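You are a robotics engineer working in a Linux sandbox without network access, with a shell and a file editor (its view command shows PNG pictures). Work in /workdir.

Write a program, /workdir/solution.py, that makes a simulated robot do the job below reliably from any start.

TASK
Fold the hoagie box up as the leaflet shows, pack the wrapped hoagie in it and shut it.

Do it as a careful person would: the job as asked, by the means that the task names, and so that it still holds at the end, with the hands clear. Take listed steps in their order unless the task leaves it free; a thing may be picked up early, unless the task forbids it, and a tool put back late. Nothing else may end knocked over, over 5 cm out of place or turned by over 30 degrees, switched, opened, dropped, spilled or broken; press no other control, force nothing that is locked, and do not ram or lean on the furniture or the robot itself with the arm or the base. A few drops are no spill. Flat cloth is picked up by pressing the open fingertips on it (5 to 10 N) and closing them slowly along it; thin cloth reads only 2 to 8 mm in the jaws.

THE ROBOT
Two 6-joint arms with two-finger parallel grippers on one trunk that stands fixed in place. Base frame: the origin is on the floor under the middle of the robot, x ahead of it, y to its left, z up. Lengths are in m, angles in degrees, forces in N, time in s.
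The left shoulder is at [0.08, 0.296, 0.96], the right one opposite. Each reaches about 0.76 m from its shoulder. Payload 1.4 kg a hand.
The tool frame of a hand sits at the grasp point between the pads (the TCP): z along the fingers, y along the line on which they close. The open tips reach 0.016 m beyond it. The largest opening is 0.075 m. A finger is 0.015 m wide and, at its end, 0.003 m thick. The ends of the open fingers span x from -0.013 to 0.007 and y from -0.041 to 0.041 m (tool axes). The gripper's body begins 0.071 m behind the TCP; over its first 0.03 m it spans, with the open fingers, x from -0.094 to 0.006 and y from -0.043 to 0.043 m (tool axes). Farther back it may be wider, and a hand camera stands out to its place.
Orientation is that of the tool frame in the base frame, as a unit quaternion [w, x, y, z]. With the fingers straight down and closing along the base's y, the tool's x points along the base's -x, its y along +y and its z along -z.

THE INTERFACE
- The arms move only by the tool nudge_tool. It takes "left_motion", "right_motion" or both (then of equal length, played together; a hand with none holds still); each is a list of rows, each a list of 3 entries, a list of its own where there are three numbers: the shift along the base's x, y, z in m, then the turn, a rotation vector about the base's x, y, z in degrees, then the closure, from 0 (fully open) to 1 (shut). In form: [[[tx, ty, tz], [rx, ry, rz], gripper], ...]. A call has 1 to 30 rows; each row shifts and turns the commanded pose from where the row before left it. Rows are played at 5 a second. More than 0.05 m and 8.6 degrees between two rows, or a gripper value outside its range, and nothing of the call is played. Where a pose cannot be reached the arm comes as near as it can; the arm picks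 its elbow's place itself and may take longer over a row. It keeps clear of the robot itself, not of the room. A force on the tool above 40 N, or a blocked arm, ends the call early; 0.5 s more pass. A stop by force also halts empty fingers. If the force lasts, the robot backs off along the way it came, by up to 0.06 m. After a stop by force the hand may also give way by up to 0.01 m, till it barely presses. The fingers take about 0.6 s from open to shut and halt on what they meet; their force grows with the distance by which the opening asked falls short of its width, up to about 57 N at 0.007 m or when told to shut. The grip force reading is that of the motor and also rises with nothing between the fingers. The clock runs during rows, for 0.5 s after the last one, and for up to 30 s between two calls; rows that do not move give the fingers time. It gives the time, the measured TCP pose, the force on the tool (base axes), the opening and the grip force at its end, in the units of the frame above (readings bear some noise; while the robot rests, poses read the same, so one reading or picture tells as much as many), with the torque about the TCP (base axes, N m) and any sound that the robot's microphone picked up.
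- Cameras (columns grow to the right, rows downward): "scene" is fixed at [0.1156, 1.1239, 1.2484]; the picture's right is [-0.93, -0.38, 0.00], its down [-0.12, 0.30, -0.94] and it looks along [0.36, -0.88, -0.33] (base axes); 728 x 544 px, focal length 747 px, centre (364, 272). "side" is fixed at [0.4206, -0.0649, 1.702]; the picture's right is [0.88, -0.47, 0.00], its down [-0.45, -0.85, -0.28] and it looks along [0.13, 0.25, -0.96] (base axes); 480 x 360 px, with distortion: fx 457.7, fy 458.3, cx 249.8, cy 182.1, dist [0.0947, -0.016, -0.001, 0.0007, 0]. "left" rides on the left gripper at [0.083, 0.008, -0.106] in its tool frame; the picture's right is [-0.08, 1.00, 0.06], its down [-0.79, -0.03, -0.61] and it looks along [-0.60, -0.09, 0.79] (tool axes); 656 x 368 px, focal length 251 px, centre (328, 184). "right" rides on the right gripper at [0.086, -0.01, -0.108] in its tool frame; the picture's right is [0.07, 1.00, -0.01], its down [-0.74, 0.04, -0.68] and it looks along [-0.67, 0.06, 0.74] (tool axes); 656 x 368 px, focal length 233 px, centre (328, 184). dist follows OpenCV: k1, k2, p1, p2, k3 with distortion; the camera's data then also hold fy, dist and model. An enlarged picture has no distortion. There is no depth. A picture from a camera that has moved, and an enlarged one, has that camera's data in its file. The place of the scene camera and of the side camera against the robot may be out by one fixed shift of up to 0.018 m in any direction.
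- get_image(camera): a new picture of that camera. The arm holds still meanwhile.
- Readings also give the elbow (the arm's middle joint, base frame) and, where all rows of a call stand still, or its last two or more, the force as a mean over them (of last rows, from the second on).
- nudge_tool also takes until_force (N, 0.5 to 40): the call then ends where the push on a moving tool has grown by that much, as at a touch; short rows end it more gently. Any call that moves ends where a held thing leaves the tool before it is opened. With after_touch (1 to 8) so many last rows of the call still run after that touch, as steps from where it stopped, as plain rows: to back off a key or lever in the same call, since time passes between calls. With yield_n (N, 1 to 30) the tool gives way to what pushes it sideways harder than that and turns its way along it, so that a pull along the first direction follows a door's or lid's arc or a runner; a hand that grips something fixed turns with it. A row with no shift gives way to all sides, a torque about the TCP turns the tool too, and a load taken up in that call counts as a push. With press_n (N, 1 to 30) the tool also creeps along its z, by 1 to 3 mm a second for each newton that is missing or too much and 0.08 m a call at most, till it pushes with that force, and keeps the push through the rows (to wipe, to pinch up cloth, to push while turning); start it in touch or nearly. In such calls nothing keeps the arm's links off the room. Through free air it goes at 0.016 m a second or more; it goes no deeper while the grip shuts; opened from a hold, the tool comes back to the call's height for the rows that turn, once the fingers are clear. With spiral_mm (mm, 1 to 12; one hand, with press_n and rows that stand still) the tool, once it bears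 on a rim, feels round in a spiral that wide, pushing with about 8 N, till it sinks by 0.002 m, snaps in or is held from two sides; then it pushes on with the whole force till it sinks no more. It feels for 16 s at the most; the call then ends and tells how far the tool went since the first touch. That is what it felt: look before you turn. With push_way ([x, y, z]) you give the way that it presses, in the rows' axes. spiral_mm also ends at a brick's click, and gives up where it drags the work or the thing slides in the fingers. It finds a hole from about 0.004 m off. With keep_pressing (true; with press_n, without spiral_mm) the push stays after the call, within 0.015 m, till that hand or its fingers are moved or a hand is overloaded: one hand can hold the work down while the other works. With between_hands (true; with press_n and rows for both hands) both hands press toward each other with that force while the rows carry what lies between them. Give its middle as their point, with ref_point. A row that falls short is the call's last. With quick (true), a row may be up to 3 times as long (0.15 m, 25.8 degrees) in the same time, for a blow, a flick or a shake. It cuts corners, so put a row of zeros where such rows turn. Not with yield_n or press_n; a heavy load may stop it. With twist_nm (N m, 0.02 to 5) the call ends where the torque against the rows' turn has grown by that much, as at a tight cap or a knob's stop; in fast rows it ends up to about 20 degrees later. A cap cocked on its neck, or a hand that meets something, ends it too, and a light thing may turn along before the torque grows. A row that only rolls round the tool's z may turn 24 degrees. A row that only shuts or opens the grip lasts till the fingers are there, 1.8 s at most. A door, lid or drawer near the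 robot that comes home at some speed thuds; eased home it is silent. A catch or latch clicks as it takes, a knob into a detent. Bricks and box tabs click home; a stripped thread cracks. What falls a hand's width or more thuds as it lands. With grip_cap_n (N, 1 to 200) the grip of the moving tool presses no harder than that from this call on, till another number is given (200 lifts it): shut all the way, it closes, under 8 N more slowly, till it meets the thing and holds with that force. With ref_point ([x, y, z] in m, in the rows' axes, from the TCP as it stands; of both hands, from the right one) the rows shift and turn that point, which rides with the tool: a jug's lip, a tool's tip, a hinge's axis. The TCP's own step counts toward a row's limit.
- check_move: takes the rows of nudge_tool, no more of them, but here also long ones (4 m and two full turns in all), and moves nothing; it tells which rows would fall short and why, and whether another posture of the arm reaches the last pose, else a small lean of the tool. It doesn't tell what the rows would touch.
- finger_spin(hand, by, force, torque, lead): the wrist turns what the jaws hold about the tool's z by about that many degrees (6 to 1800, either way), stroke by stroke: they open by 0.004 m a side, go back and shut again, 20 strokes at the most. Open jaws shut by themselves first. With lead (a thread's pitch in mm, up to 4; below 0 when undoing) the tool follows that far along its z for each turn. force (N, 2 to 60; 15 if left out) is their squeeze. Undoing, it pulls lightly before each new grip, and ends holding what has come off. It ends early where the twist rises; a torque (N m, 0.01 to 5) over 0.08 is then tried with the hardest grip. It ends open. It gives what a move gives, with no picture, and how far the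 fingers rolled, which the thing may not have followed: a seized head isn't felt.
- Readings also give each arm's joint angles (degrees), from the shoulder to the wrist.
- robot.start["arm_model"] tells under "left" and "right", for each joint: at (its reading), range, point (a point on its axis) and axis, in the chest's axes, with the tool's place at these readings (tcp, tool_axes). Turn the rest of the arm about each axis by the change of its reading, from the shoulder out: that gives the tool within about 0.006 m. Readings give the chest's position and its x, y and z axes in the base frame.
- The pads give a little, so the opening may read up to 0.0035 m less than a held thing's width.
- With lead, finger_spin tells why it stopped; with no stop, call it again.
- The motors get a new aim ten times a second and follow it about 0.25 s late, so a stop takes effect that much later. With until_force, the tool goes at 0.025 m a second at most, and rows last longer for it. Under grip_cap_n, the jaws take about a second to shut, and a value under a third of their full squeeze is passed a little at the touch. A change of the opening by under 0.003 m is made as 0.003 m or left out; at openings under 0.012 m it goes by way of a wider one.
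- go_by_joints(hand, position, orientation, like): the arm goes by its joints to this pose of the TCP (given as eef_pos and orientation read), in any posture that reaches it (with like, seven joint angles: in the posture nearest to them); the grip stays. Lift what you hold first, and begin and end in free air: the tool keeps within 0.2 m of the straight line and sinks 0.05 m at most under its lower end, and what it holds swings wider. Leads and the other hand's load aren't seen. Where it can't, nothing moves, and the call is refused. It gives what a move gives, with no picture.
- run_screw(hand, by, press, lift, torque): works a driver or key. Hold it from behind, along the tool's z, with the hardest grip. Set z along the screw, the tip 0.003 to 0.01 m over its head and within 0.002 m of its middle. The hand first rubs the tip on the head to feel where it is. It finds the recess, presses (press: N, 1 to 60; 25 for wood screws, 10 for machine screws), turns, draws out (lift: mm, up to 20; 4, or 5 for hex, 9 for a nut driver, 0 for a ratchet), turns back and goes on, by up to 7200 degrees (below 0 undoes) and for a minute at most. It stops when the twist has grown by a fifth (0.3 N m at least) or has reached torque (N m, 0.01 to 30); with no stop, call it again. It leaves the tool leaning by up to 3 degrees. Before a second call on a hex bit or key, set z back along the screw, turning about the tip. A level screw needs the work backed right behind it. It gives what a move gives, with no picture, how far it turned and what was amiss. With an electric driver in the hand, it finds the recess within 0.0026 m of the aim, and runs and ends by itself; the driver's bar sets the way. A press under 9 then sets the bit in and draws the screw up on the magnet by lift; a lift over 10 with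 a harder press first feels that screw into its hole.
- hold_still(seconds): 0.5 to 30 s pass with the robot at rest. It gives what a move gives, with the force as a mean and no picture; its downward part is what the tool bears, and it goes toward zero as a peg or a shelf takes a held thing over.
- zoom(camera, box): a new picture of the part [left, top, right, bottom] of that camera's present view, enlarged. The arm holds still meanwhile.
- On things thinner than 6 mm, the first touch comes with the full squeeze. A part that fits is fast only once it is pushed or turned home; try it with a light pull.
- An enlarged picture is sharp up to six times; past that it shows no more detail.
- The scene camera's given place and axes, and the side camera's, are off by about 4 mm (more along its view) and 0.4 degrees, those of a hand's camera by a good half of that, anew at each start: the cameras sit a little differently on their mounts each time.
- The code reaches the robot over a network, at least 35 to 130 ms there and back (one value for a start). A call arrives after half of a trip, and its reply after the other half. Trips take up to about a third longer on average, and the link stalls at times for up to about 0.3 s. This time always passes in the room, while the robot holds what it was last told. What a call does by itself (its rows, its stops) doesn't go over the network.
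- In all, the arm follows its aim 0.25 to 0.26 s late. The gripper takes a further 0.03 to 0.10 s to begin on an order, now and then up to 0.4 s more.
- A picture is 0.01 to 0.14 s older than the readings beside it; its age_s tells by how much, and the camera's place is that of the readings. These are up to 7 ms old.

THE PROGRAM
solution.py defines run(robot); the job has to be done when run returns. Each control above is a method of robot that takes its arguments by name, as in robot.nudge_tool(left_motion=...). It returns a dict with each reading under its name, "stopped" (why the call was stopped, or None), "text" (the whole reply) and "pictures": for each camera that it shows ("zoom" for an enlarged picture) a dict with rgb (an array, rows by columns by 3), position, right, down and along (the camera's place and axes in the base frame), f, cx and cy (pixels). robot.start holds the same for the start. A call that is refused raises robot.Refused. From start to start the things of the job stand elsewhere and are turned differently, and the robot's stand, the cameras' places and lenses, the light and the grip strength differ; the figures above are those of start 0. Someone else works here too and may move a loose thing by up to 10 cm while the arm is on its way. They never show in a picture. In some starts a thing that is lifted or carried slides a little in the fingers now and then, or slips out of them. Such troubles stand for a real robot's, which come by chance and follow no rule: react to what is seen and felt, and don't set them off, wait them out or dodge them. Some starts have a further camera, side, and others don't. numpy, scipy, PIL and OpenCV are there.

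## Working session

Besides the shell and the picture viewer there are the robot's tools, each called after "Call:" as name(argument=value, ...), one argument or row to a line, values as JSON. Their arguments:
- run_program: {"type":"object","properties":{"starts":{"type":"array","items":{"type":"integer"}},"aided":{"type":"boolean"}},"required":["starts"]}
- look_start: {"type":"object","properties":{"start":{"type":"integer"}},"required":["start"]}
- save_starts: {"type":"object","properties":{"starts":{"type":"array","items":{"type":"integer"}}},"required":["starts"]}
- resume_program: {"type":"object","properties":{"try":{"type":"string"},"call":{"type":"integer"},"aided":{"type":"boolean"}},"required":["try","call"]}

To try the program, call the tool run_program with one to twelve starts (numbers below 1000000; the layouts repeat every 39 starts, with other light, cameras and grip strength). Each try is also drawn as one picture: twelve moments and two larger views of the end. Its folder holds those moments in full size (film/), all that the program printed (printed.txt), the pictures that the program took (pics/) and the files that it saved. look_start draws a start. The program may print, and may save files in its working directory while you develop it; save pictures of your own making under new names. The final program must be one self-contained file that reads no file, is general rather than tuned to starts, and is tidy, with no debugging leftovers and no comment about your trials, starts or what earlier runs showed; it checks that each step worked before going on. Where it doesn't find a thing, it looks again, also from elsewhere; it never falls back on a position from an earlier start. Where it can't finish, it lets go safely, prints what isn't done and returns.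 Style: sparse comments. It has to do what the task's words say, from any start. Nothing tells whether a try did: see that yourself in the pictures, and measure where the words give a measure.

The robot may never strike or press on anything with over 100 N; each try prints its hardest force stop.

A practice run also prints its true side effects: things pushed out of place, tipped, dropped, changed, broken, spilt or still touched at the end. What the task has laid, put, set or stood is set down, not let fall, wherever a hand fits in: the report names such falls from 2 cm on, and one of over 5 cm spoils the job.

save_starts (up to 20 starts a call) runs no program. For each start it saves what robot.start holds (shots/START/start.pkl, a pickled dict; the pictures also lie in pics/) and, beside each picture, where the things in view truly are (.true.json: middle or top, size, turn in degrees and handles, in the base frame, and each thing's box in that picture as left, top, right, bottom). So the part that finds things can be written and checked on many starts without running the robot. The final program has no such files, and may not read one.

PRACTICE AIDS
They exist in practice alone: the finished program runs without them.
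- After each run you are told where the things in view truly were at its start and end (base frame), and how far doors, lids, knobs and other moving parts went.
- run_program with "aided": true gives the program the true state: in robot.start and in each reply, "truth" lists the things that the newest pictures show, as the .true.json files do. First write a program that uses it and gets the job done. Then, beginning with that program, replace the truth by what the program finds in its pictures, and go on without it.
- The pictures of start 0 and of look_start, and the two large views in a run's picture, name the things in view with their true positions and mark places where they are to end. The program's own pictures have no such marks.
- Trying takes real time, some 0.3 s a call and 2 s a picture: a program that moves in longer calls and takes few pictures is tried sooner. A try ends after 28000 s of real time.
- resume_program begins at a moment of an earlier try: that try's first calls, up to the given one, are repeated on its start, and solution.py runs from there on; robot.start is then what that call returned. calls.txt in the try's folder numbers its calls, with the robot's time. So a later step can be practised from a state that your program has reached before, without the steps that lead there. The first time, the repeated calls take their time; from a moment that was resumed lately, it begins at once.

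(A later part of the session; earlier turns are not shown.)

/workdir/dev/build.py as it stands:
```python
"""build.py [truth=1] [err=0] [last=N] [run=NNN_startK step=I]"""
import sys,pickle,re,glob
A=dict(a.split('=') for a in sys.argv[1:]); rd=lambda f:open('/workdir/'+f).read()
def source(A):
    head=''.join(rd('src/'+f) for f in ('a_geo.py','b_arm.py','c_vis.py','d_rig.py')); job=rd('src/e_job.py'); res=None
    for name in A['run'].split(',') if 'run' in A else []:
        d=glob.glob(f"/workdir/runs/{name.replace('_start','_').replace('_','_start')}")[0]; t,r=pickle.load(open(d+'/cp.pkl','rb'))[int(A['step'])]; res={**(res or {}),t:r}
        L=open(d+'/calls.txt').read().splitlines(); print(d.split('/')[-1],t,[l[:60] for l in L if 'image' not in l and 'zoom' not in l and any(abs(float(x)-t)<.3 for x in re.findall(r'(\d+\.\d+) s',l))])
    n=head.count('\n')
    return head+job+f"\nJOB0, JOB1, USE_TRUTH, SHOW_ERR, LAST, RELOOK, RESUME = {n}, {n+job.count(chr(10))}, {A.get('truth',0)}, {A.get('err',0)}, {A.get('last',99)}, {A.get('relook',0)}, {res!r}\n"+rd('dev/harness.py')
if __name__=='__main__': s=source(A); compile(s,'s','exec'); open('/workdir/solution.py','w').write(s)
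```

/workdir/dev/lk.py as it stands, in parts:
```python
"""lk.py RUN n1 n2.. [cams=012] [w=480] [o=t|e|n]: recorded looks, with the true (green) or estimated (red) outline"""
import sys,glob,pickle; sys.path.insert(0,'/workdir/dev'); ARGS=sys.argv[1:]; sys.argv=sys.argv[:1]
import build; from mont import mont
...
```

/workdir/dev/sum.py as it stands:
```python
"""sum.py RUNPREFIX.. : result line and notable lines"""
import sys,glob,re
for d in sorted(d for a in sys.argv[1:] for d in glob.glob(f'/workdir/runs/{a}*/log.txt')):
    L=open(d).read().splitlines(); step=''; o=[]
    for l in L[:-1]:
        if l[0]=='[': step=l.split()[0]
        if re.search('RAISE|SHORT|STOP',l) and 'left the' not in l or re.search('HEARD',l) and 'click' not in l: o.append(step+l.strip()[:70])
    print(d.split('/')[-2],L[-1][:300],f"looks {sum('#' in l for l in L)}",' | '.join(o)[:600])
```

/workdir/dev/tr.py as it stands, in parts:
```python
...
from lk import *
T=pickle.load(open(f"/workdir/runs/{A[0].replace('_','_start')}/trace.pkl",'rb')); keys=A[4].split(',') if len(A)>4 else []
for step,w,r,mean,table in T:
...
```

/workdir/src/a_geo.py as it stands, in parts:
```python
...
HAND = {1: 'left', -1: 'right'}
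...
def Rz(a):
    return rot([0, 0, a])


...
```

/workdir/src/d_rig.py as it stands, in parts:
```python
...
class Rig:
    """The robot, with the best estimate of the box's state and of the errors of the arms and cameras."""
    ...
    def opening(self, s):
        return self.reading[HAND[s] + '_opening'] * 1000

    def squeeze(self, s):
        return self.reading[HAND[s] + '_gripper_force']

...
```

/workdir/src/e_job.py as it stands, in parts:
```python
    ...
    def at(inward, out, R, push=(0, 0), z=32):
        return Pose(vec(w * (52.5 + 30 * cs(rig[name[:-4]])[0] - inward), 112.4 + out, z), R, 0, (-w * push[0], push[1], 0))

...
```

Call:
run_program(
  starts=[203,213,224,230],
  aided=true,
)

```text
start 203: the program ran to its end; ended at 1255 s after 1199 calls; force stops 0; side effects: box hoagie broken; wrapped hoagie was let fall 2 cm into its place; picture: runs/105_start203/film.png
truly, at the start (base frame, m): hoagie box middle [0.441, 0.307, 0.736], turned -125.0 degrees; wrapped hoagie middle [0.677, 0.005, 0.757], turned -2.0 degrees; hoagie box inside top [0.445, 0.304, 0.737], turned -125.0 degrees; hoagie box front wall middle [0.374, 0.355, 0.736], turned to -0.0 degrees (shut 90.0, open 0.0); hoagie box right front ear middle [0.297, 0.243, 0.736], turned to -0.0 degrees (shut 90.0, open 0.0); hoagie box left front ear middle [0.453, 0.464, 0.736], turned to -0.0 degrees (shut 90.0, open 0.0); hoagie box right outer wall middle [0.357, 0.187, 0.736], turned to -0.0 degrees (shut 90.0, open 0.0); hoagie box right wall top middle [0.337, 0.159, 0.736], turned to 0.0 degrees (shut 90.0, open 0.0); hoagie box left outer wall middle [0.526, 0.426, 0.736], turned to -0.0 degrees (shut 90.0, open 0.0); hoagie box right inner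 wall middle [0.318, 0.132, 0.736], turned to 0.0 degrees (shut 90.0, open 0.0); hoagie box back wall middle [0.509, 0.259, 0.736], turned to -0.0 degrees (shut 90.0, open 0.0); hoagie box left wall top middle [0.545, 0.454, 0.736], turned to 0.0 degrees (shut 90.0, open 0.0); hoagie box right back ear middle [0.43, 0.149, 0.736], turned to 0.0 degrees (shut 90.0, open 0.0); hoagie box left inner wall middle [0.565, 0.481, 0.736], turned to 0.0 degrees (shut 90.0, open 0.0); hoagie box left back ear middle [0.586, 0.37, 0.736], turned to 0.0 degrees (shut 90.0, open 0.0); hoagie box lid middle [0.576, 0.212, 0.736], turned to -0.0 degrees (shut 90.0, open 0.0)
truly, at the end (base frame, m): hoagie box middle [0.481, 0.021, 0.736], turned -90.0 degrees; wrapped hoagie middle [0.328, 0.031, 0.757], turned 91.0 degrees; hoagie box inside top [0.485, 0.021, 0.737], turned -90.0 degrees; hoagie box left lid wing middle [0.544, 0.147, 0.847], turned to 3.4 degrees (shut 90.0, open 0.0); hoagie box left wall top middle [0.482, 0.133, 0.798], turned to 79.8 degrees (shut 90.0, open 0.0); hoagie box front wall middle [0.429, 0.021, 0.766], turned to 89.4 degrees (shut 90.0, open 0.0); hoagie box left front ear middle [0.452, 0.133, 0.765], turned to 89.5 degrees (shut 90.0, open 0.0); hoagie box left outer wall middle [0.482, 0.137, 0.767], turned to 89.6 degrees (shut 90.0, open 0.0); hoagie box left inner wall middle [0.482, 0.13, 0.768], turned to 99.4 degrees (shut 90.0, open 0.0); hoagie box right front ear middle [0.451, -0.092, 0.765], turned to 89.5 degrees (shut 90.0, open 0.0); hoagie box left back ear middle [0.511, 0.133, 0.765], turned to 89.5 degrees (shut 90.0, open 0.0); hoagie box right wall top middle [0.481, -0.092, 0.797], turned to 80.8 degrees (shut 90.0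, open 0.0); hoagie box right inner wall middle [0.481, -0.088, 0.768], turned to 98.4 degrees (shut 90.0, open 0.0); hoagie box right outer wall middle [0.481, -0.095, 0.767], turned to 89.6 degrees (shut 90.0, open 0.0); hoagie box right back ear middle [0.511, -0.092, 0.765], turned to 89.5 degrees (shut 90.0, open 0.0); hoagie box right lid wing middle [0.544, -0.106, 0.847], turned to 0.0 degrees (shut 90.0, open 0.0)
truly, parts that move: hoagie box front wall turns from 90 (shut) to 0 (open) degrees: -0 at the start, -7.4 to 106.8 on the way, 89.4 at the end; hoagie box right front ear turns from 90 (shut) to 0 (open) degrees: -0 at the start, -0 to 149.2 on the way, 89.5 at the end; hoagie box left front ear turns from 90 (shut) to 0 (open) degrees: -0 at the start, -0 to 147.1 on the way, 89.5 at the end; hoagie box right outer wall turns from 90 (shut) to 0 (open) degrees: -0 at the start, -2.1 to 89.9 on the way, 89.6 at the end; hoagie box right wall top turns from 90 (shut) to 0 (open) degrees: 0 at the start, -1.8 to 98 on the way, 80.8 at the end; hoagie box left outer wall turns from 90 (shut) to 0 (open) degrees: -0 at the start, -9.5 to 90.1 on the way, 89.6 at the end; hoagie box right inner wall turns from 90 (shut) to 0 (open) degrees: 0 at the start, -0.1 to 108.8 on the way, 98.4 at the end; hoagie box back wall turns from 90 (shut) to 0 (open) degrees: -0 at the start, -1 to 158 on the way, 89.4 at the end

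start 213: the program ran to its end; ended at 1325 s after 1210 calls; force stops 0; side effects: box hoagie broken; picture: runs/105_start213/film.png
truly, at the start (base frame, m): hoagie box middle [0.434, 0.173, 0.748], turned -81.0 degrees; wrapped hoagie middle [0.689, -0.021, 0.769], turned 2.0 degrees; hoagie box inside top [0.438, 0.174, 0.749], turned -81.0 degrees; hoagie box right front ear middle [0.375, 0.027, 0.748], turned to -0.0 degrees (shut 90.0, open 0.0); hoagie box front wall middle [0.353, 0.16, 0.748], turned to -0.0 degrees (shut 90.0, open 0.0); hoagie box left front ear middle [0.333, 0.294, 0.748], turned to -0.0 degrees (shut 90.0, open 0.0); hoagie box left outer wall middle [0.411, 0.318, 0.748], turned to 0.0 degrees (shut 90.0, open 0.0); hoagie box left wall top middle [0.406, 0.351, 0.748], turned to 0.0 degrees (shut 90.0, open 0.0); hoagie box right inner wall middle [0.468, -0.038, 0.748], turned to 0.0 degrees (shut 90.0, open 0.0); hoagie box right wall top middle [0.463, -0.005, 0.748], turned to 0.0 degrees (shut 90.0, open 0.0); hoagie box right outer wall middle [0.457, 0.029, 0.748], turned to 0.0 degrees (shut 90.0, open 0.0); hoagie box left inner wall middle [0.401, 0.384, 0.748], turned to 0.0 degrees (shut 90.0, open 0.0); hoagie box left back ear middle [0.494, 0.32, 0.748], turned to 0.0 degrees (shut 90.0, open 0.0); hoagie box back wall middle [0.517, 0.186, 0.748], turned to -0.0 degrees (shut 90.0, open 0.0); hoagie box right back ear middle [0.536, 0.052, 0.748], turned to 0.0 degrees (shut 90.0, open 0.0); hoagie box left lid wing middle [0.577, 0.324, 0.748], turned to 0.0 degrees (shut 90.0, open 0.0)
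truly, at the end (base frame, m): hoagie box middle [0.527, 0.02, 0.748], turned -89.0 degrees; wrapped hoagie middle [0.396, 0.018, 0.769], turned 90.0 degrees; hoagie box inside top [0.531, 0.02, 0.749], turned -89.0 degrees; hoagie box front wall middle [0.474, 0.019, 0.778], turned to 89.5 degrees (shut 90.0, open 0.0); hoagie box left lid wing middle [0.586, 0.148, 0.859], turned to 1.6 degrees (shut 90.0, open 0.0); hoagie box left wall top middle [0.525, 0.133, 0.809], turned to 82.4 degrees (shut 90.0, open 0.0); hoagie box left outer wall middle [0.525, 0.136, 0.779], turned to 89.6 degrees (shut 90.0, open 0.0); hoagie box left front ear middle [0.495, 0.132, 0.777], turned to 89.5 degrees (shut 90.0, open 0.0); hoagie box left inner wall middle [0.525, 0.129, 0.78], turned to 96.8 degrees (shut 90.0, open 0.0); hoagie box left back ear middle [0.554, 0.133, 0.777], turned to 89.5 degrees (shut 90.0, open 0.0); hoagie box right wall top middle [0.528, -0.093, 0.81], turned to 80.5 degrees (shut 90.0, open 0.0); hoagie box right inner wall middle [0.528, -0.089, 0.78], turned to 98.7 degrees (shut 90.0, open 0.0); hoagie box right outer wall middle [0.528, -0.096, 0.779], turned to 89.6 degrees (shut 90.0, open 0.0); hoagie box lid middle [0.588, 0.021, 0.859], turned to -11.5 degrees (shut 90.0, open 0.0); hoagie box back wall middle [0.579, 0.021, 0.779], turned to 90.6 degrees (shut 90.0, open 0.0); hoagie box right back ear middle [0.557, -0.092, 0.777], turned to 89.5 degrees (shut 90.0, open 0.0)
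truly, parts that move: hoagie box right front ear turns from 90 (shut) to 0 (open) degrees: -0 at the start, -0 to 148.8 on the way, 89.5 at the end; hoagie box front wall turns from 90 (shut) to 0 (open) degrees: -0 at the start, -7.8 to 107.9 on the way, 89.5 at the end; hoagie box left front ear turns from 90 (shut) to 0 (open) degrees: -0 at the start, -0 to 143 on the way, 89.5 at the end; hoagie box left outer wall turns from 90 (shut) to 0 (open) degrees: 0 at the start, -6.1 to 90.4 on the way, 89.6 at the end; hoagie box left wall top turns from 90 (shut) to 0 (open) degrees: 0 at the start, -0.6 to 86.7 on the way, 82.4 at the end; hoagie box right inner wall turns from 90 (shut) to 0 (open) degrees: 0 at the start, 0 to 109.3 on the way, 98.7 at the end; hoagie box right wall top turns from 90 (shut) to 0 (open) degrees: 0 at the start, -2.2 to 98.1 on the way, 80.5 at the end; hoagie box right outer wall turns from 90 (shut) to 0 (open) degrees: 0 at the start, -3.8 to 90 on the way, 89.6 at the end

start 224: the program ran to its end; ended at 729 s after 564 calls; force stops 0; side effects: none; picture: runs/105_start224/film.png
truly, at the start (base frame, m): hoagie box middle [0.304, 0.204, 0.745], turned -89.0 degrees; wrapped hoagie middle [0.553, -0.054, 0.766], turned 15.0 degrees; hoagie box inside top [0.308, 0.204, 0.746], turned -89.0 degrees; hoagie box left outer wall middle [0.3, 0.35, 0.745], turned to -0.0 degrees (shut 90.0, open 0.0); hoagie box left wall top middle [0.299, 0.384, 0.745], turned to 0.0 degrees (shut 90.0, open 0.0); hoagie box left inner wall middle [0.299, 0.417, 0.745], turned to 0.0 degrees (shut 90.0, open 0.0); hoagie box left back ear middle [0.382, 0.341, 0.745], turned to 0.0 degrees (shut 90.0, open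 0.0); hoagie box left front ear middle [0.219, 0.337, 0.745], turned to -0.0 degrees (shut 90.0, open 0.0); hoagie box left lid wing middle [0.465, 0.334, 0.745], turned to 0.0 degrees (shut 90.0, open 0.0); hoagie box back wall middle [0.387, 0.205, 0.745], turned to -0.0 degrees (shut 90.0, open 0.0); hoagie box front wall middle [0.221, 0.202, 0.745], turned to -0.0 degrees (shut 90.0, open 0.0); hoagie box lid middle [0.468, 0.207, 0.745], turned to -0.0 degrees (shut 90.0, open 0.0); hoagie box tuck flap middle [0.546, 0.209, 0.745], turned to -0.0 degrees (shut 90.0, open 0.0); hoagie box right back ear middle [0.388, 0.07, 0.745], turned to 0.0 degrees (shut 90.0, open 0.0); hoagie box right outer wall middle [0.307, 0.057, 0.745], turned to 0.0 degrees (shut 90.0, open 0.0); hoagie box right front ear middle [0.225, 0.066, 0.745], turned to -0.0 degrees (shut 90.0, open 0.0)
truly, at the end (base frame, m): hoagie box middle [0.445, 0.032, 0.745], turned -88.0 degrees; wrapped hoagie middle [0.449, 0.028, 0.769], turned 92.0 degrees; hoagie box inside top [0.449, 0.032, 0.746], turned -88.0 degrees; hoagie box right wall top middle [0.45, -0.081, 0.807], turned to 80.3 degrees (shut 90.0, open 0.0); hoagie box left wall top middle [0.441, 0.144, 0.807], turned to 80.4 degrees (shut 90.0, open 0.0); hoagie box right outer wall middle [0.45, -0.084, 0.776], turned to 89.6 degrees (shut 90.0, open 0.0); hoagie box right front ear middle [0.42, -0.082, 0.774], turned to 89.5 degrees (shut 90.0, open 0.0); hoagie box left outer wall middle [0.441, 0.148, 0.776], turned to 89.6 degrees (shut 90.0, open 0.0); hoagie box left front ear middle [0.412, 0.143, 0.774], turned to 89.5 degrees (shut 90.0, open 0.0); hoagie box right inner wall middle [0.449, -0.077, 0.777],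 turned to 98.9 degrees (shut 90.0, open 0.0); hoagie box right lid wing middle [0.45, -0.07, 0.781], turned to 97.0 degrees (shut 90.0, open 0.0); hoagie box left inner wall middle [0.441, 0.141, 0.777], turned to 98.8 degrees (shut 90.0, open 0.0); hoagie box left lid wing middle [0.443, 0.133, 0.782], turned to 98.3 degrees (shut 90.0, open 0.0); hoagie box right back ear middle [0.478, -0.08, 0.774], turned to 89.5 degrees (shut 90.0, open 0.0); hoagie box left back ear middle [0.47, 0.145, 0.774], turned to 89.5 degrees (shut 90.0, open 0.0); hoagie box lid middle [0.446, 0.032, 0.804], turned to 91.5 degrees (shut 90.0, open 0.0)
truly, parts that move: hoagie box left outer wall turns from 90 (shut) to 0 (open) degrees: -0 at the start, -5.9 to 90 on the way, 89.6 at the end; hoagie box left wall top turns from 90 (shut) to 0 (open) degrees: 0 at the start, -1.8 to 86.8 on the way, 80.4 at the end; hoagie box left inner wall turns from 90 (shut) to 0 (open) degrees: 0 at the start, 0 to 108.8 on the way, 98.8 at the end; hoagie box left back ear turns from 90 (shut) to 0 (open) degrees: 0 at the start, -76.1 to 149.6 on the way, 89.5 at the end; hoagie box left front ear turns from 90 (shut) to 0 (open) degrees: -0 at the start, -0 to 148.7 on the way, 89.5 at the end; hoagie box left lid wing turns from 90 (shut) to 0 (open) degrees: 0 at the start, -12.5 to 167.6 on the way, 98.3 at the end; hoagie box back wall turns from 90 (shut) to 0 (open) degrees: -0 at the start, -0.5 to 160.4 on the way, 91.1 at the end; hoagie box front wall turns from 90 (shut) to 0 (open) degrees: -0 at the start, -5.6 to 108.3 on the way, 89.3 at the end

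start 230: the program ran to its end; ended at 1259 s after 1224 calls; force stops 0; side effects: box hoagie broken; picture: runs/105_start230/film.png
truly, at the start (base frame, m): hoagie box middle [0.494, 0.232, 0.733], turned -87.0 degrees; wrapped hoagie middle [0.702, -0.079, 0.754], turned -12.0 degrees; hoagie box inside top [0.498, 0.232, 0.735], turned -87.0 degrees; hoagie box right front ear middle [0.42, 0.092, 0.733], turned to -0.0 degrees (shut 90.0, open 0.0); hoagie box front wall middle [0.412, 0.227, 0.733], turned to -0.0 degrees (shut 90.0, open 0.0); hoagie box left front ear middle [0.405, 0.362, 0.733], turned to -0.0 degrees (shut 90.0, open 0.0); hoagie box right inner wall middle [0.506, 0.018, 0.733], turned to 0.0 degrees (shut 90.0, open 0.0); hoagie box right wall top middle [0.504, 0.051, 0.733], turned to 0.0 degrees (shut 90.0, open 0.0); hoagie box right outer wall middle [0.502, 0.085, 0.733], turned to 0.0 degrees (shut 90.0, open 0.0); hoagie box left outer wall middle [0.486, 0.378, 0.733], turned to -0.0 degrees (shut 90.0, open 0.0); hoagie box left wall top middle [0.484, 0.412, 0.733], turned to 0.0 degrees (shut 90.0, open 0.0); hoagie box left inner wall middle [0.483, 0.445, 0.733], turned to 0.0 degrees (shut 90.0, open 0.0); hoagie box back wall middle [0.577, 0.236, 0.733], turned to -0.0 degrees (shut 90.0, open 0.0); hoagie box left back ear middle [0.568, 0.371, 0.733], turned to 0.0 degrees (shut 90.0, open 0.0); hoagie box right back ear middle [0.583, 0.101, 0.733], turned to 0.0 degrees (shut 90.0, open 0.0); hoagie box lid middle [0.658, 0.24, 0.733], turned to -0.0 degrees (shut 90.0, open 0.0)
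truly, at the end (base frame, m): hoagie box middle [0.651, 0.038, 0.733], turned -90.0 degrees; wrapped hoagie middle [0.495, 0.04, 0.754], turned 94.0 degrees; hoagie box inside top [0.655, 0.038, 0.735], turned -90.0 degrees; hoagie box left wall top middle [0.651, 0.15, 0.795], turned to 80.3 degrees (shut 90.0, open 0.0); hoagie box left lid wing middle [0.714, 0.165, 0.844], turned to 2.9 degrees (shut 90.0, open 0.0); hoagie box left front ear middle [0.622, 0.15, 0.762], turned to 89.5 degrees (shut 90.0, open 0.0); hoagie box left outer wall middle [0.651, 0.154, 0.764], turned to 89.6 degrees (shut 90.0, open 0.0); hoagie box right front ear middle [0.622, -0.075, 0.762], turned to 89.5 degrees (shut 90.0, open 0.0); hoagie box left inner wall middle [0.651, 0.146, 0.765], turned to 98.9 degrees (shut 90.0, open 0.0); hoagie box front wall middle [0.599, 0.037, 0.763], turned to 90.9 degrees (shut 90.0, open 0.0); hoagie box left back ear middle [0.68, 0.15, 0.762], turned to 89.5 degrees (shut 90.0, open 0.0); hoagie box right wall top middle [0.651, -0.075, 0.795], turned to 81.6 degrees (shut 90.0, open 0.0); hoagie box right inner wall middle [0.651, -0.071, 0.765], turned to 97.6 degrees (shut 90.0, open 0.0); hoagie box right outer wall middle [0.651, -0.078, 0.764], turned to 89.6 degrees (shut 90.0, open 0.0); hoagie box right back ear middle [0.681, -0.075, 0.762], turned to 89.5 degrees (shut 90.0, open 0.0); hoagie box right lid wing middle [0.717, -0.089, 0.844], turned to -1.4 degrees (shut 90.0, open 0.0)
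truly, parts that move: hoagie box right front ear turns from 90 (shut) to 0 (open) degrees: -0 at the start, -0.1 to 145 on the way, 89.5 at the end; hoagie box front wall turns from 90 (shut) to 0 (open) degrees: -0 at the start, -7.7 to 107.6 on the way, 90.9 at the end; hoagie box left front ear turns from 90 (shut) to 0 (open) degrees: -0 at the start, -0 to 147.9 on the way, 89.5 at the end; hoagie box right inner wall turns from 90 (shut) to 0 (open) degrees: 0 at the start, 0 to 109.4 on the way, 97.6 at the end; hoagie box right wall top turns from 90 (shut) to 0 (open) degrees: 0 at the start, -1 to 86 on the way, 81.6 at the end; hoagie box right outer wall turns from 90 (shut) to 0 (open) degrees: 0 at the start, -4.4 to 90.4 on the way, 89.6 at the end; hoagie box left outer wall turns from 90 (shut) to 0 (open) degrees: -0 at the start, -7.4 to 90.1 on the way, 89.6 at the end; hoagie box left wall top turns from 90 (shut) to 0 (open) degrees: 0 at the start, -0.7 to 92.1 on the way, 80.3 at the end
```

```bash
cd /workdir && python dev/sum.py 105 | cut -c1-400
```

```text
105_start203 FAILED [11] the hoagie could not be put in the box 1255s looks 112 [1]RAISE slide_hoagie:140 the hoagie slipped out of the fingers | [11]RAISE close_gently:110 the hoagie slipped out of the fingers | [11]RAISE close_gently:110 the hoagie slipped out of the fingers | [11]RAISE close_gently:110 the hoagie slipped out of the fingers | [11]RAISE close_gently:110 the hoagie slipped out of 
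105_start213 FAILED [11] the hoagie could not be put in the box 1323s looks 104 [11]RAISE close_gently:110 the hoagie slipped out of the fingers | [11]RAISE close_gently:110 the hoagie slipped out of the fingers | [11]RAISE close_gently:110 the hoagie slipped out of the fingers | [11]RAISE close_gently:110 the hoagie slipped out of the fingers | [11]RAISE close_gently:110 the hoagie slipped out of
105_start224 ALL DONE 729s looks 53 [8]SHORT start_side_wall:506 left   the arm can't take that pose from thi
105_start230 FAILED [11] the hoagie could not be put in the box 1259s looks 109 [11]RAISE close_gently:110 the hoagie slipped out of the fingers | [11]RAISE lift_in:647 the hoagie slipped out of the fingers | [11]RAISE close_gently:110 the hoagie slipped out of the fingers | [11]RAISE close_gently:110 the hoagie slipped out of the fingers | [11]RAISE close_gently:110 the hoagie slipped out of the 
```

```bash
cd /workdir && cat > dev/h2.py <<'E'
"""h2.py RUN [n]: two-handed lift: for each hand the tip (estimated) against the true hoagie (along, across, above its bottom), opening/force"""
import sys; A=sys.argv[1:]; sys.argv=sys.argv[:1]; sys.path.insert(0,'/workdir/dev')
from lk import *
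T=pickle.load(open(f"/workdir/runs/{A[0].replace('_','_start')}/trace.pkl",'rb')); n=0; z0=None
for step,w,r,mean,table in T:
    h=[t for t in r.get('truth',[]) if t['name']=='wrapped hoagie']
    if h and z0 is None: z0=h[0]['centre'][2]
    if step==11 and (n or w.startswith('lift_in')) and n<int((A+[20])[1]):
        n+=1; g=Rig.__new__(Rig); g.mean,g.table,g.reading,g.gap=mean,table,r,{1:0,-1:0}
        print(f"{r['t']:.0f} {w.split(':')[-1]}{'S'*bool(r['stopped'])}",*[f"{g.at(s).p} {g.opening(s):.0f}/{g.squeeze(s):.1f}" for s in HAND],*[f"H{(1000*np.array(t['centre'])-[*mean[:2],1000*z0])@Rz(mean[5])} t{t['tilt']} y{t['yaw']:.0f}" for t in h])
E
for r in 224 213; do python dev/h2.py 105_$r 19; echo; done; python dev/h2.py 105_203 12 | tail -7;  python dev/h2.py 105_230 12 | tail -7; for r in 203 213 230; do sed -n '/^\[11/,$p' runs/105_start$r/log.txt | grep "hoagie \[" | sed -n 4,5p; done
```

```text
526 638 [-124 72 78] 74/0.0 [-129 41 76] 72/0.1 H[-119 20 0] t0 y88
528 642 [-122 71 54] 74/0.1 [-128 39 55] 72/0.0 H[-119 20 0] t0 y88
528 642 [-123 71 53] 74/0.1 [-129 41 52] 72/0.1 H[-119 20 0] t0 y88
530 643 [-122 71 10] 74/0.0 [-129 41 10] 72/0.0 H[-119 20 0] t0 y88
531 103 [-123 71 10] 57/0.1 [-129 42 9] 57/0.1 H[-119 20 0] t0 y88
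532 103S [-123 71 10] 49/0.0 [-128 42 9] 49/1.9 H[-118 20 0] t0 y87
533 103 [-123 71 10] 49/0.1 [-129 42 9] 49/1.7 H[-118 20 0] t0 y87
535 107S [-123 72 10] 44/6.5 [-129 42 9] 49/0.0 H[-119 20 0] t0 y88
536 107 [-123 71 10] 44/6.2 [-128 41 9] 49/0.0 H[-119 20 0] t0 y88
538 107 [-123 72 9] 46/2.6 [-128 41 9] 46/3.1 H[-118 20 0] t0 y88
541 647 [-125 72 86] 46/2.9 [-130 42 84] 46/3.3 H[-121 20 75] t1 y87
542 647 [-125 72 90] 46/2.3 [-130 42 91] 46/3.2 H[-121 20 81] t2 y87
544 647 [-0 57 93] 46/2.9 [-0 59 93] 46/3.1 H[6 4 84] t3 y90
545 647 [-1 56 91] 46/2.2 [-1 57 92] 46/3.3 H[6 4 82] t3 y90
546 647 [-0 56 54] 46/2.4 [-1 58 52] 46/2.8 H[6 4 43] t3 y90
546 647S [1 57 52] 46/3.3 [-1 57 51] 46/2.4 H[6 4 42] t3 y90
548 647 [0 57 51] 46/2.9 [-1 56 49] 46/2.3 H[7 5 40] t4 y90
549 647 [6 54 16] 46/2.4 [6 54 16] 46/2.2 H[14 4 4] t4 y91
549 647 [6 54 16] 46/3.6 [6 54 16] 46/2.7 H[13 4 4] t3 y91

558 638 [-128 48 73] 74/0.0 [-128 67 76] 72/0.0 H[-132 -23 0] t0 y89
559 638 [-126 45 77] 74/0.1 [-127 69 77] 72/0.1 H[-132 -23 0] t0 y89
561 642 [-125 43 57] 74/0.2 [-127 68 56] 72/0.2 H[-132 -23 0] t0 y89
562 642 [-124 43 53] 74/0.1 [-126 70 53] 72/0.2 H[-132 -23 0] t0 y89
564 643 [-125 42 11] 74/0.1 [-126 69 11] 72/0.0 H[-132 -23 0] t0 y89
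565 103 [-125 43 11] 57/0.0 [-127 69 10] 57/0.1 H[-132 -23 0] t0 y89
566 103S [-125 43 10] 49/0.1 [-127 70 9] 48/3.2 H[-131 -23 0] t0 y89
566 103 [-124 42 11] 49/0.1 [-127 70 10] 48/2.8 H[-130 -23 0] t0 y89
570 107S [-123 40 12] 45/0.4 [-127 70 10] 48/0.0 H[-130 -24 0] t0 y89
570 107 [-123 40 12] 46/1.7 [-126 71 9] 48/0.0 H[-129 -24 0] t0 y89
573 107 [-123 40 12] 45/0.0 [-126 71 9] 45/2.1 H[-129 -24 0] t0 y89
575 631 [-123 40 12] 45/0.1 [-128 72 12] 45/1.8 H[-130 -25 0] t2 y88
576 131 [-123 40 11] 64/0.1 [-128 72 12] 64/0.0 H[-131 -25 0] t0 y88
578 132 [-125 61 97] 64/0.1 [-130 93 97] 64/0.1 H[-131 -25 0] t0 y88
582 668 [-26 199 131] 0/43.7 [-130 94 97] 64/0.1 H[-131 -24 0] t0 y88
586 638 [-122 44 76] 74/0.1 [-126 71 80] 74/0.1 H[-131 -24 0] t0 y88
588 642 [-124 42 55] 74/0.0 [-125 71 54] 74/0.0 H[-131 -24 0] t0 y88
588 642 [-125 42 52] 74/0.0 [-127 68 53] 74/0.0 H[-131 -24 0] t0 y88
590 643 [-126 42 9] 74/0.0 [-127 67 11] 74/0.0 H[-131 -24 0] t0 y88

541 103 [-124 58 10] 57/0.1 [-125 54 10] 57/0.1 H[-131 -3 0] t0 y89
543 103S [-124 58 10] 49/0.2 [-125 54 10] 48/3.3 H[-130 -3 0] t0 y89
544 103 [-124 56 11] 49/0.2 [-125 55 10] 48/3.7 H[-130 -3 0] t0 y89
546 107 [-124 57 11] 47/4.7 [-124 55 10] 48/0.0 H[-130 -3 0] t0 y89
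548 107S [-124 56 11] 46/0.1 [-125 54 10] 46/6.1 H[-130 -3 0] t0 y89
549 107 [-124 56 11] 46/0.1 [-125 54 10] 46/5.6 H[-130 -3 0] t0 y89
551 631 [-124 56 11] 46/0.4 [-126 54 12] 46/8.1 H[-130 -4 1] t1 y89
533 103 [-123 41 9] 57/0.0 [-132 73 7] 57/0.1 H[-123 -15 0] t0 y89
534 103 [-122 41 9] 47/3.4 [-131 73 8] 48/1.8 H[-124 -16 0] t0 y89
537 107S [-122 40 9] 50/0.1 [-131 73 8] 46/4.5 H[-124 -16 0] t0 y89
538 107 [-123 41 9] 50/0.1 [-132 73 8] 46/4.6 H[-124 -16 0] t0 y89
540 631 [-123 41 9] 50/0.5 [-135 74 11] 46/5.0 H[-126 -16 2] t1 y89
541 131 [-123 41 9] 64/0.1 [-136 74 11] 64/0.1 H[-126 -17 0] t0 y89
542 132 [-124 63 93] 64/0.0 [-136 94 97] 64/0.1 H[-126 -17 0] t0 y89
  #61 hoagie [364 26 89] err [1 14 0 -0]
  #63 hoagie [364 20 89] err [1 8 0 0]
  #58 hoagie [407 12 91] err [1 6 0 2]
  #60 hoagie [407 11 90] err [0 5 0 1]
  #58 hoagie [422 17 89] err [1 11 0 -1]
  #60 hoagie [421 5 89] err [-0 -1 0 0]
```

```bash
cd /workdir && wc src/*.py && sed -n 1,175p src/e_job.py
```

```text
  136   681  4898 src/a_geo.py
   70   472  2926 src/b_arm.py
  245  1778 13575 src/c_vis.py
  292  1594 13389 src/d_rig.py
  954  5598 41752 src/e_job.py
 1697 10123 76540 total


# ---------------------------------------------------------------- finding the things

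SURVEY = [Pose(p, hand(*lean)) for p, lean in (
    ((-50, 115, 110), (-20, -20, 0)), ((-40, 130, 80), (-40, -20, -90)), ((40, 150, 110), (0, -50, -90)),
    ((0, 160, 95), (-10, -58, 0)), ((0, 150, 110), (-30, -45, 60)), ((-30, 230, 90), (8, -20, 85)),
    ((-20, 130, 85), (-30, 0, 0)), ((-50, 120, 90), (0, -20, -90)), ((-65, 165, 140), (0, -12, -50)))]


def find_blank(rig):
    for attempt in range(4):
        found = [(view, *sweep(view, rig.mean[:N_BOX], 210, 54)) for view in map(rig.view, ('left', 'scene'))]
        start = np.r_[max(found, key=lambda f: f[2])[1], rig.mean[N_BOX:]]
        for view, state, _ in found:
            start[ERRORS[view.name]][6:9] = start[:3] - state[:3]
        if np.linalg.norm(found[0][1] - found[1][1]) < 80:
            best = fit([f[0] for f in found], rig.mean, rig.cov, start)
            if all(fit([f[0]], best.mean, best.cov, best.mean).edges_found > .36 for f in found):
                rig.mean, rig.cov, rig.table = best.mean, best.cov, best.mean[2]
                return
        spot = 400, np.clip(start[1], 0, 150) - 20 * attempt, 0
        rig.move({s: [rig.over(s, spot, shifted(WATCH, (0, 0, 20 * attempt + 30)))] for s in HAND})
    raise Failed('the flat box was not found')


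def find_edge(rig):
    edge = table_edge(rig.views, rig.mean[:N_BOX])
    if edge and (not rig.edge or abs(edge[0] - rig.edge[0]) < 8 and abs(edge[1] - rig.edge[1]) < 2):
        rig.edge = edge


def survey(rig):
    """Find the blank and the table's edge, and learn the arms' errors by viewing the blank in many postures."""
    find_blank(rig)
    spot = np.clip(rig['x'], 390, 430), np.clip(rig['y'], 0, 130), 0
    for pose in SURVEY:
        rig.move({s: [rig.over(s, spot, pose)] for s in HAND})
        rig.look({'x': (None, .3), 'y': (None, .3), 'yaw': (None, .1)})
    for nearer in (30, 60, 90):
        find_edge(rig)
        if rig.edge:
            return
        rig.move({s: [rig.over(s, spot, shifted(WATCH, (-nearer, 0, 40)))] for s in HAND})
        rig.look()
    raise Failed('the edge of the table was not found')


def edge_x(rig, y):
    return rig.edge[0] - y * np.tan(np.radians(rig.edge[1]))


def bending_spot(rig):
    return max(440, edge_x(rig, 60) + 70), 60, 0


def work_spot(rig):
    return max(400, edge_x(rig, 10) + 70), 10, 0


def packing_spot(rig):
    return max(455, edge_x(rig, 20) + 175), 20, 0


# ---------------------------------------------------------------- the hoagie

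def see_hoagie(rig, about):
    """The hoagie's x, y and yaw, counted so that it points away from the right arm."""
    views = [rig.view(name, vec(*about[:2], rig.table + 30), 250) for name in CAMERAS[rig.flat:]]
    spot = find_hoagie(views, rig.mean[:N_BOX], rig.table + 23)
    if spot is not None:
        least = np.degrees(np.arctan2(spot[1] + 300, spot[0] - 60)) - 75
        spot[2] = least + (spot[2] - least) % 180
    return spot


def seek_hoagie(rig, about=None):
    spot = None if about is None else see_hoagie(rig, about)
    for x, y, yaw in [(480, -200, 10), (430, -300, 10), (330, -250, 10), (rig['x'] - 100, -140, 80)] + [(480, -100, 10)] * rig.flat:
        if spot is None:
            rig.go(-1, rig.over(-1, (max(x, 330), y, yaw), Pose((0, 0, 170), hand(-20, 0, 0), 75)))
            spot = see_hoagie(rig, vec(x, y) + 130 * vec(*cs(yaw + 15)))
    if spot is None:
        raise Failed('the hoagie was not found')
    return spot


def hoagie_grasp(rig, spot):
    """The reachable grasp nearest to the middle of the hoagie, in the hoagie's axes."""
    ways = product((0, 10, 25, 45, 60, 75), (22, 28, 35, 40), (0, 6, -6, 12, -12, 17, -17), (0, 10, -10))
    for along, lean, roll, spin in sorted(ways, key=lambda w: np.abs(w) @ (1, 1, 5, 4)):
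        pose = Pose(vec(8 - along, 0, max(7, 3 + .65 * abs(roll))), Rz(spin) @ Rx(roll) @ hand(-lean, 0, 0), 75)
        origin, axes, mirror = rig.frame(-1, spot)
        R = axes @ pose.R @ mirror
        if np.allclose(reachable(-1, origin + axes @ pose.p, R), R):
            return pose
    raise Failed('the hoagie is out of reach')


def close_gently(rig, *sides):
    """The hoagie dents at about 6 N, so the jaws sink into it by only a few millimetres."""
    for gap in (57, 49):
        rig.play([{s: (*rig.aim[s], gap) for s in sides}], 10, {})
    rig.wait(.6)
    for s in sides:
        if rig.squeeze(s) < 1.8:
            rig.grip(s, 46)
            rig.wait(.6)
    rig.carrying = sides
    rig.feel_load()


def come_down_on_hoagie(rig, spot):
    """Put the right hand's open jaws around the hoagie, looking on the way. Gives the grasp, in the hoagie's axes."""
    for _ in range(7):
        rig.go(-1, rig.over(-1, spot, shifted(hoagie_grasp(rig, spot), (-25, 0, 88))))
        spot, before = seek_hoagie(rig, spot), spot
        if np.linalg.norm(spot - before) > 15:
            continue
        grasp = hoagie_grasp(rig, spot)
        rig.reach(-1, rig.over(-1, spot, shifted(grasp, (0, 0, 55))), step=20)
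        spot, before = seek_hoagie(rig, spot), spot
        if np.linalg.norm(spot - before) < 15:
            rig.reach(-1, rig.over(-1, before, grasp), rounds=2, limit=10)
            return grasp
    raise Failed('the hoagie could not be grasped')


def leave_hoagie(rig, gap):
    here, rig.carrying = {s: gaping(rig.at(s), gap) for s in rig.carrying}, ()
    rig.move({s: [pose] * 2 for s, pose in here.items()})
    rig.move({s: [shifted(pose, (0, 0, 55)), backed(shifted(pose, (0, 0, 55)), 40)] for s, pose in here.items()})


def slide_hoagie(rig, spot, *goals):
    grasp = shifted(come_down_on_hoagie(rig, spot), (0, 0, 3))
    with suppress(Slipped):
        close_gently(rig, -1)
        for goal in goals:
            rig.reach(-1, rig.over(-1, goal, gaping(grasp, rig.gap[-1])), step=15, rounds=2)
    leave_hoagie(rig, 72)
    return seek_hoagie(rig, rig.real(-1)[0])


def clear_the_way(rig):
    """Slide the hoagie over the table to where it is out of the way and easy to reach."""
    spot, x = seek_hoagie(rig), work_spot(rig)[0]
    for _ in range(5):
        corners = np.array(list(product((-88, 88), (-25, 25), (0,)))) @ Rz(spot[2]).T + spot
        if corners[:, 0].min() > x + 112 and corners[:, 1].max() < -115 and spot[0] < x + 250:
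            rig.go(-1, rig.over(-1, (430, -170, 0), Pose((0, 0, 140), hand(-10, 0, -30))))
            return
        spot = slide_hoagie(rig, spot, (x + 220, np.clip(spot[1], -230, -190), 10))
    raise Failed('the hoagie could not be moved out of the way')


# ---------------------------------------------------------------- getting hold of the flat blank

def drag(rig, goal):
    """Slide the blank with one fingertip of each hand."""
    tips = {}
    for s in HAND:
        origin, axes, _ = rig.frame(s)
        for p in (vec(0, 140, 3), vec(83, 135, 3), vec(170, 130, 3)):
            x, y, _ = origin + axes @ p
            tips[s] = Pose(p, Rz(-s * rig['yaw']) @ hand(0, -8, -70))
            if x > edge_x(rig, y) + 25:
                break
    start = rig.mean[SPOT]
    rig.move({s: [shifted(tip, (0, 0, 60))] for s, tip in tips.items()})
    rig.look()
    if np.linalg.norm(rig.mean[SPOT] - start) > 15:
        return
    rig.steer({s: [shifted(tip, (0, 0, 9))] for s, tip in tips.items()}, 20, 2)
    rig.steer({s: [pushing(tip, 0, 0, -4)] for s, tip in tips.items()}, 6, 1)
```

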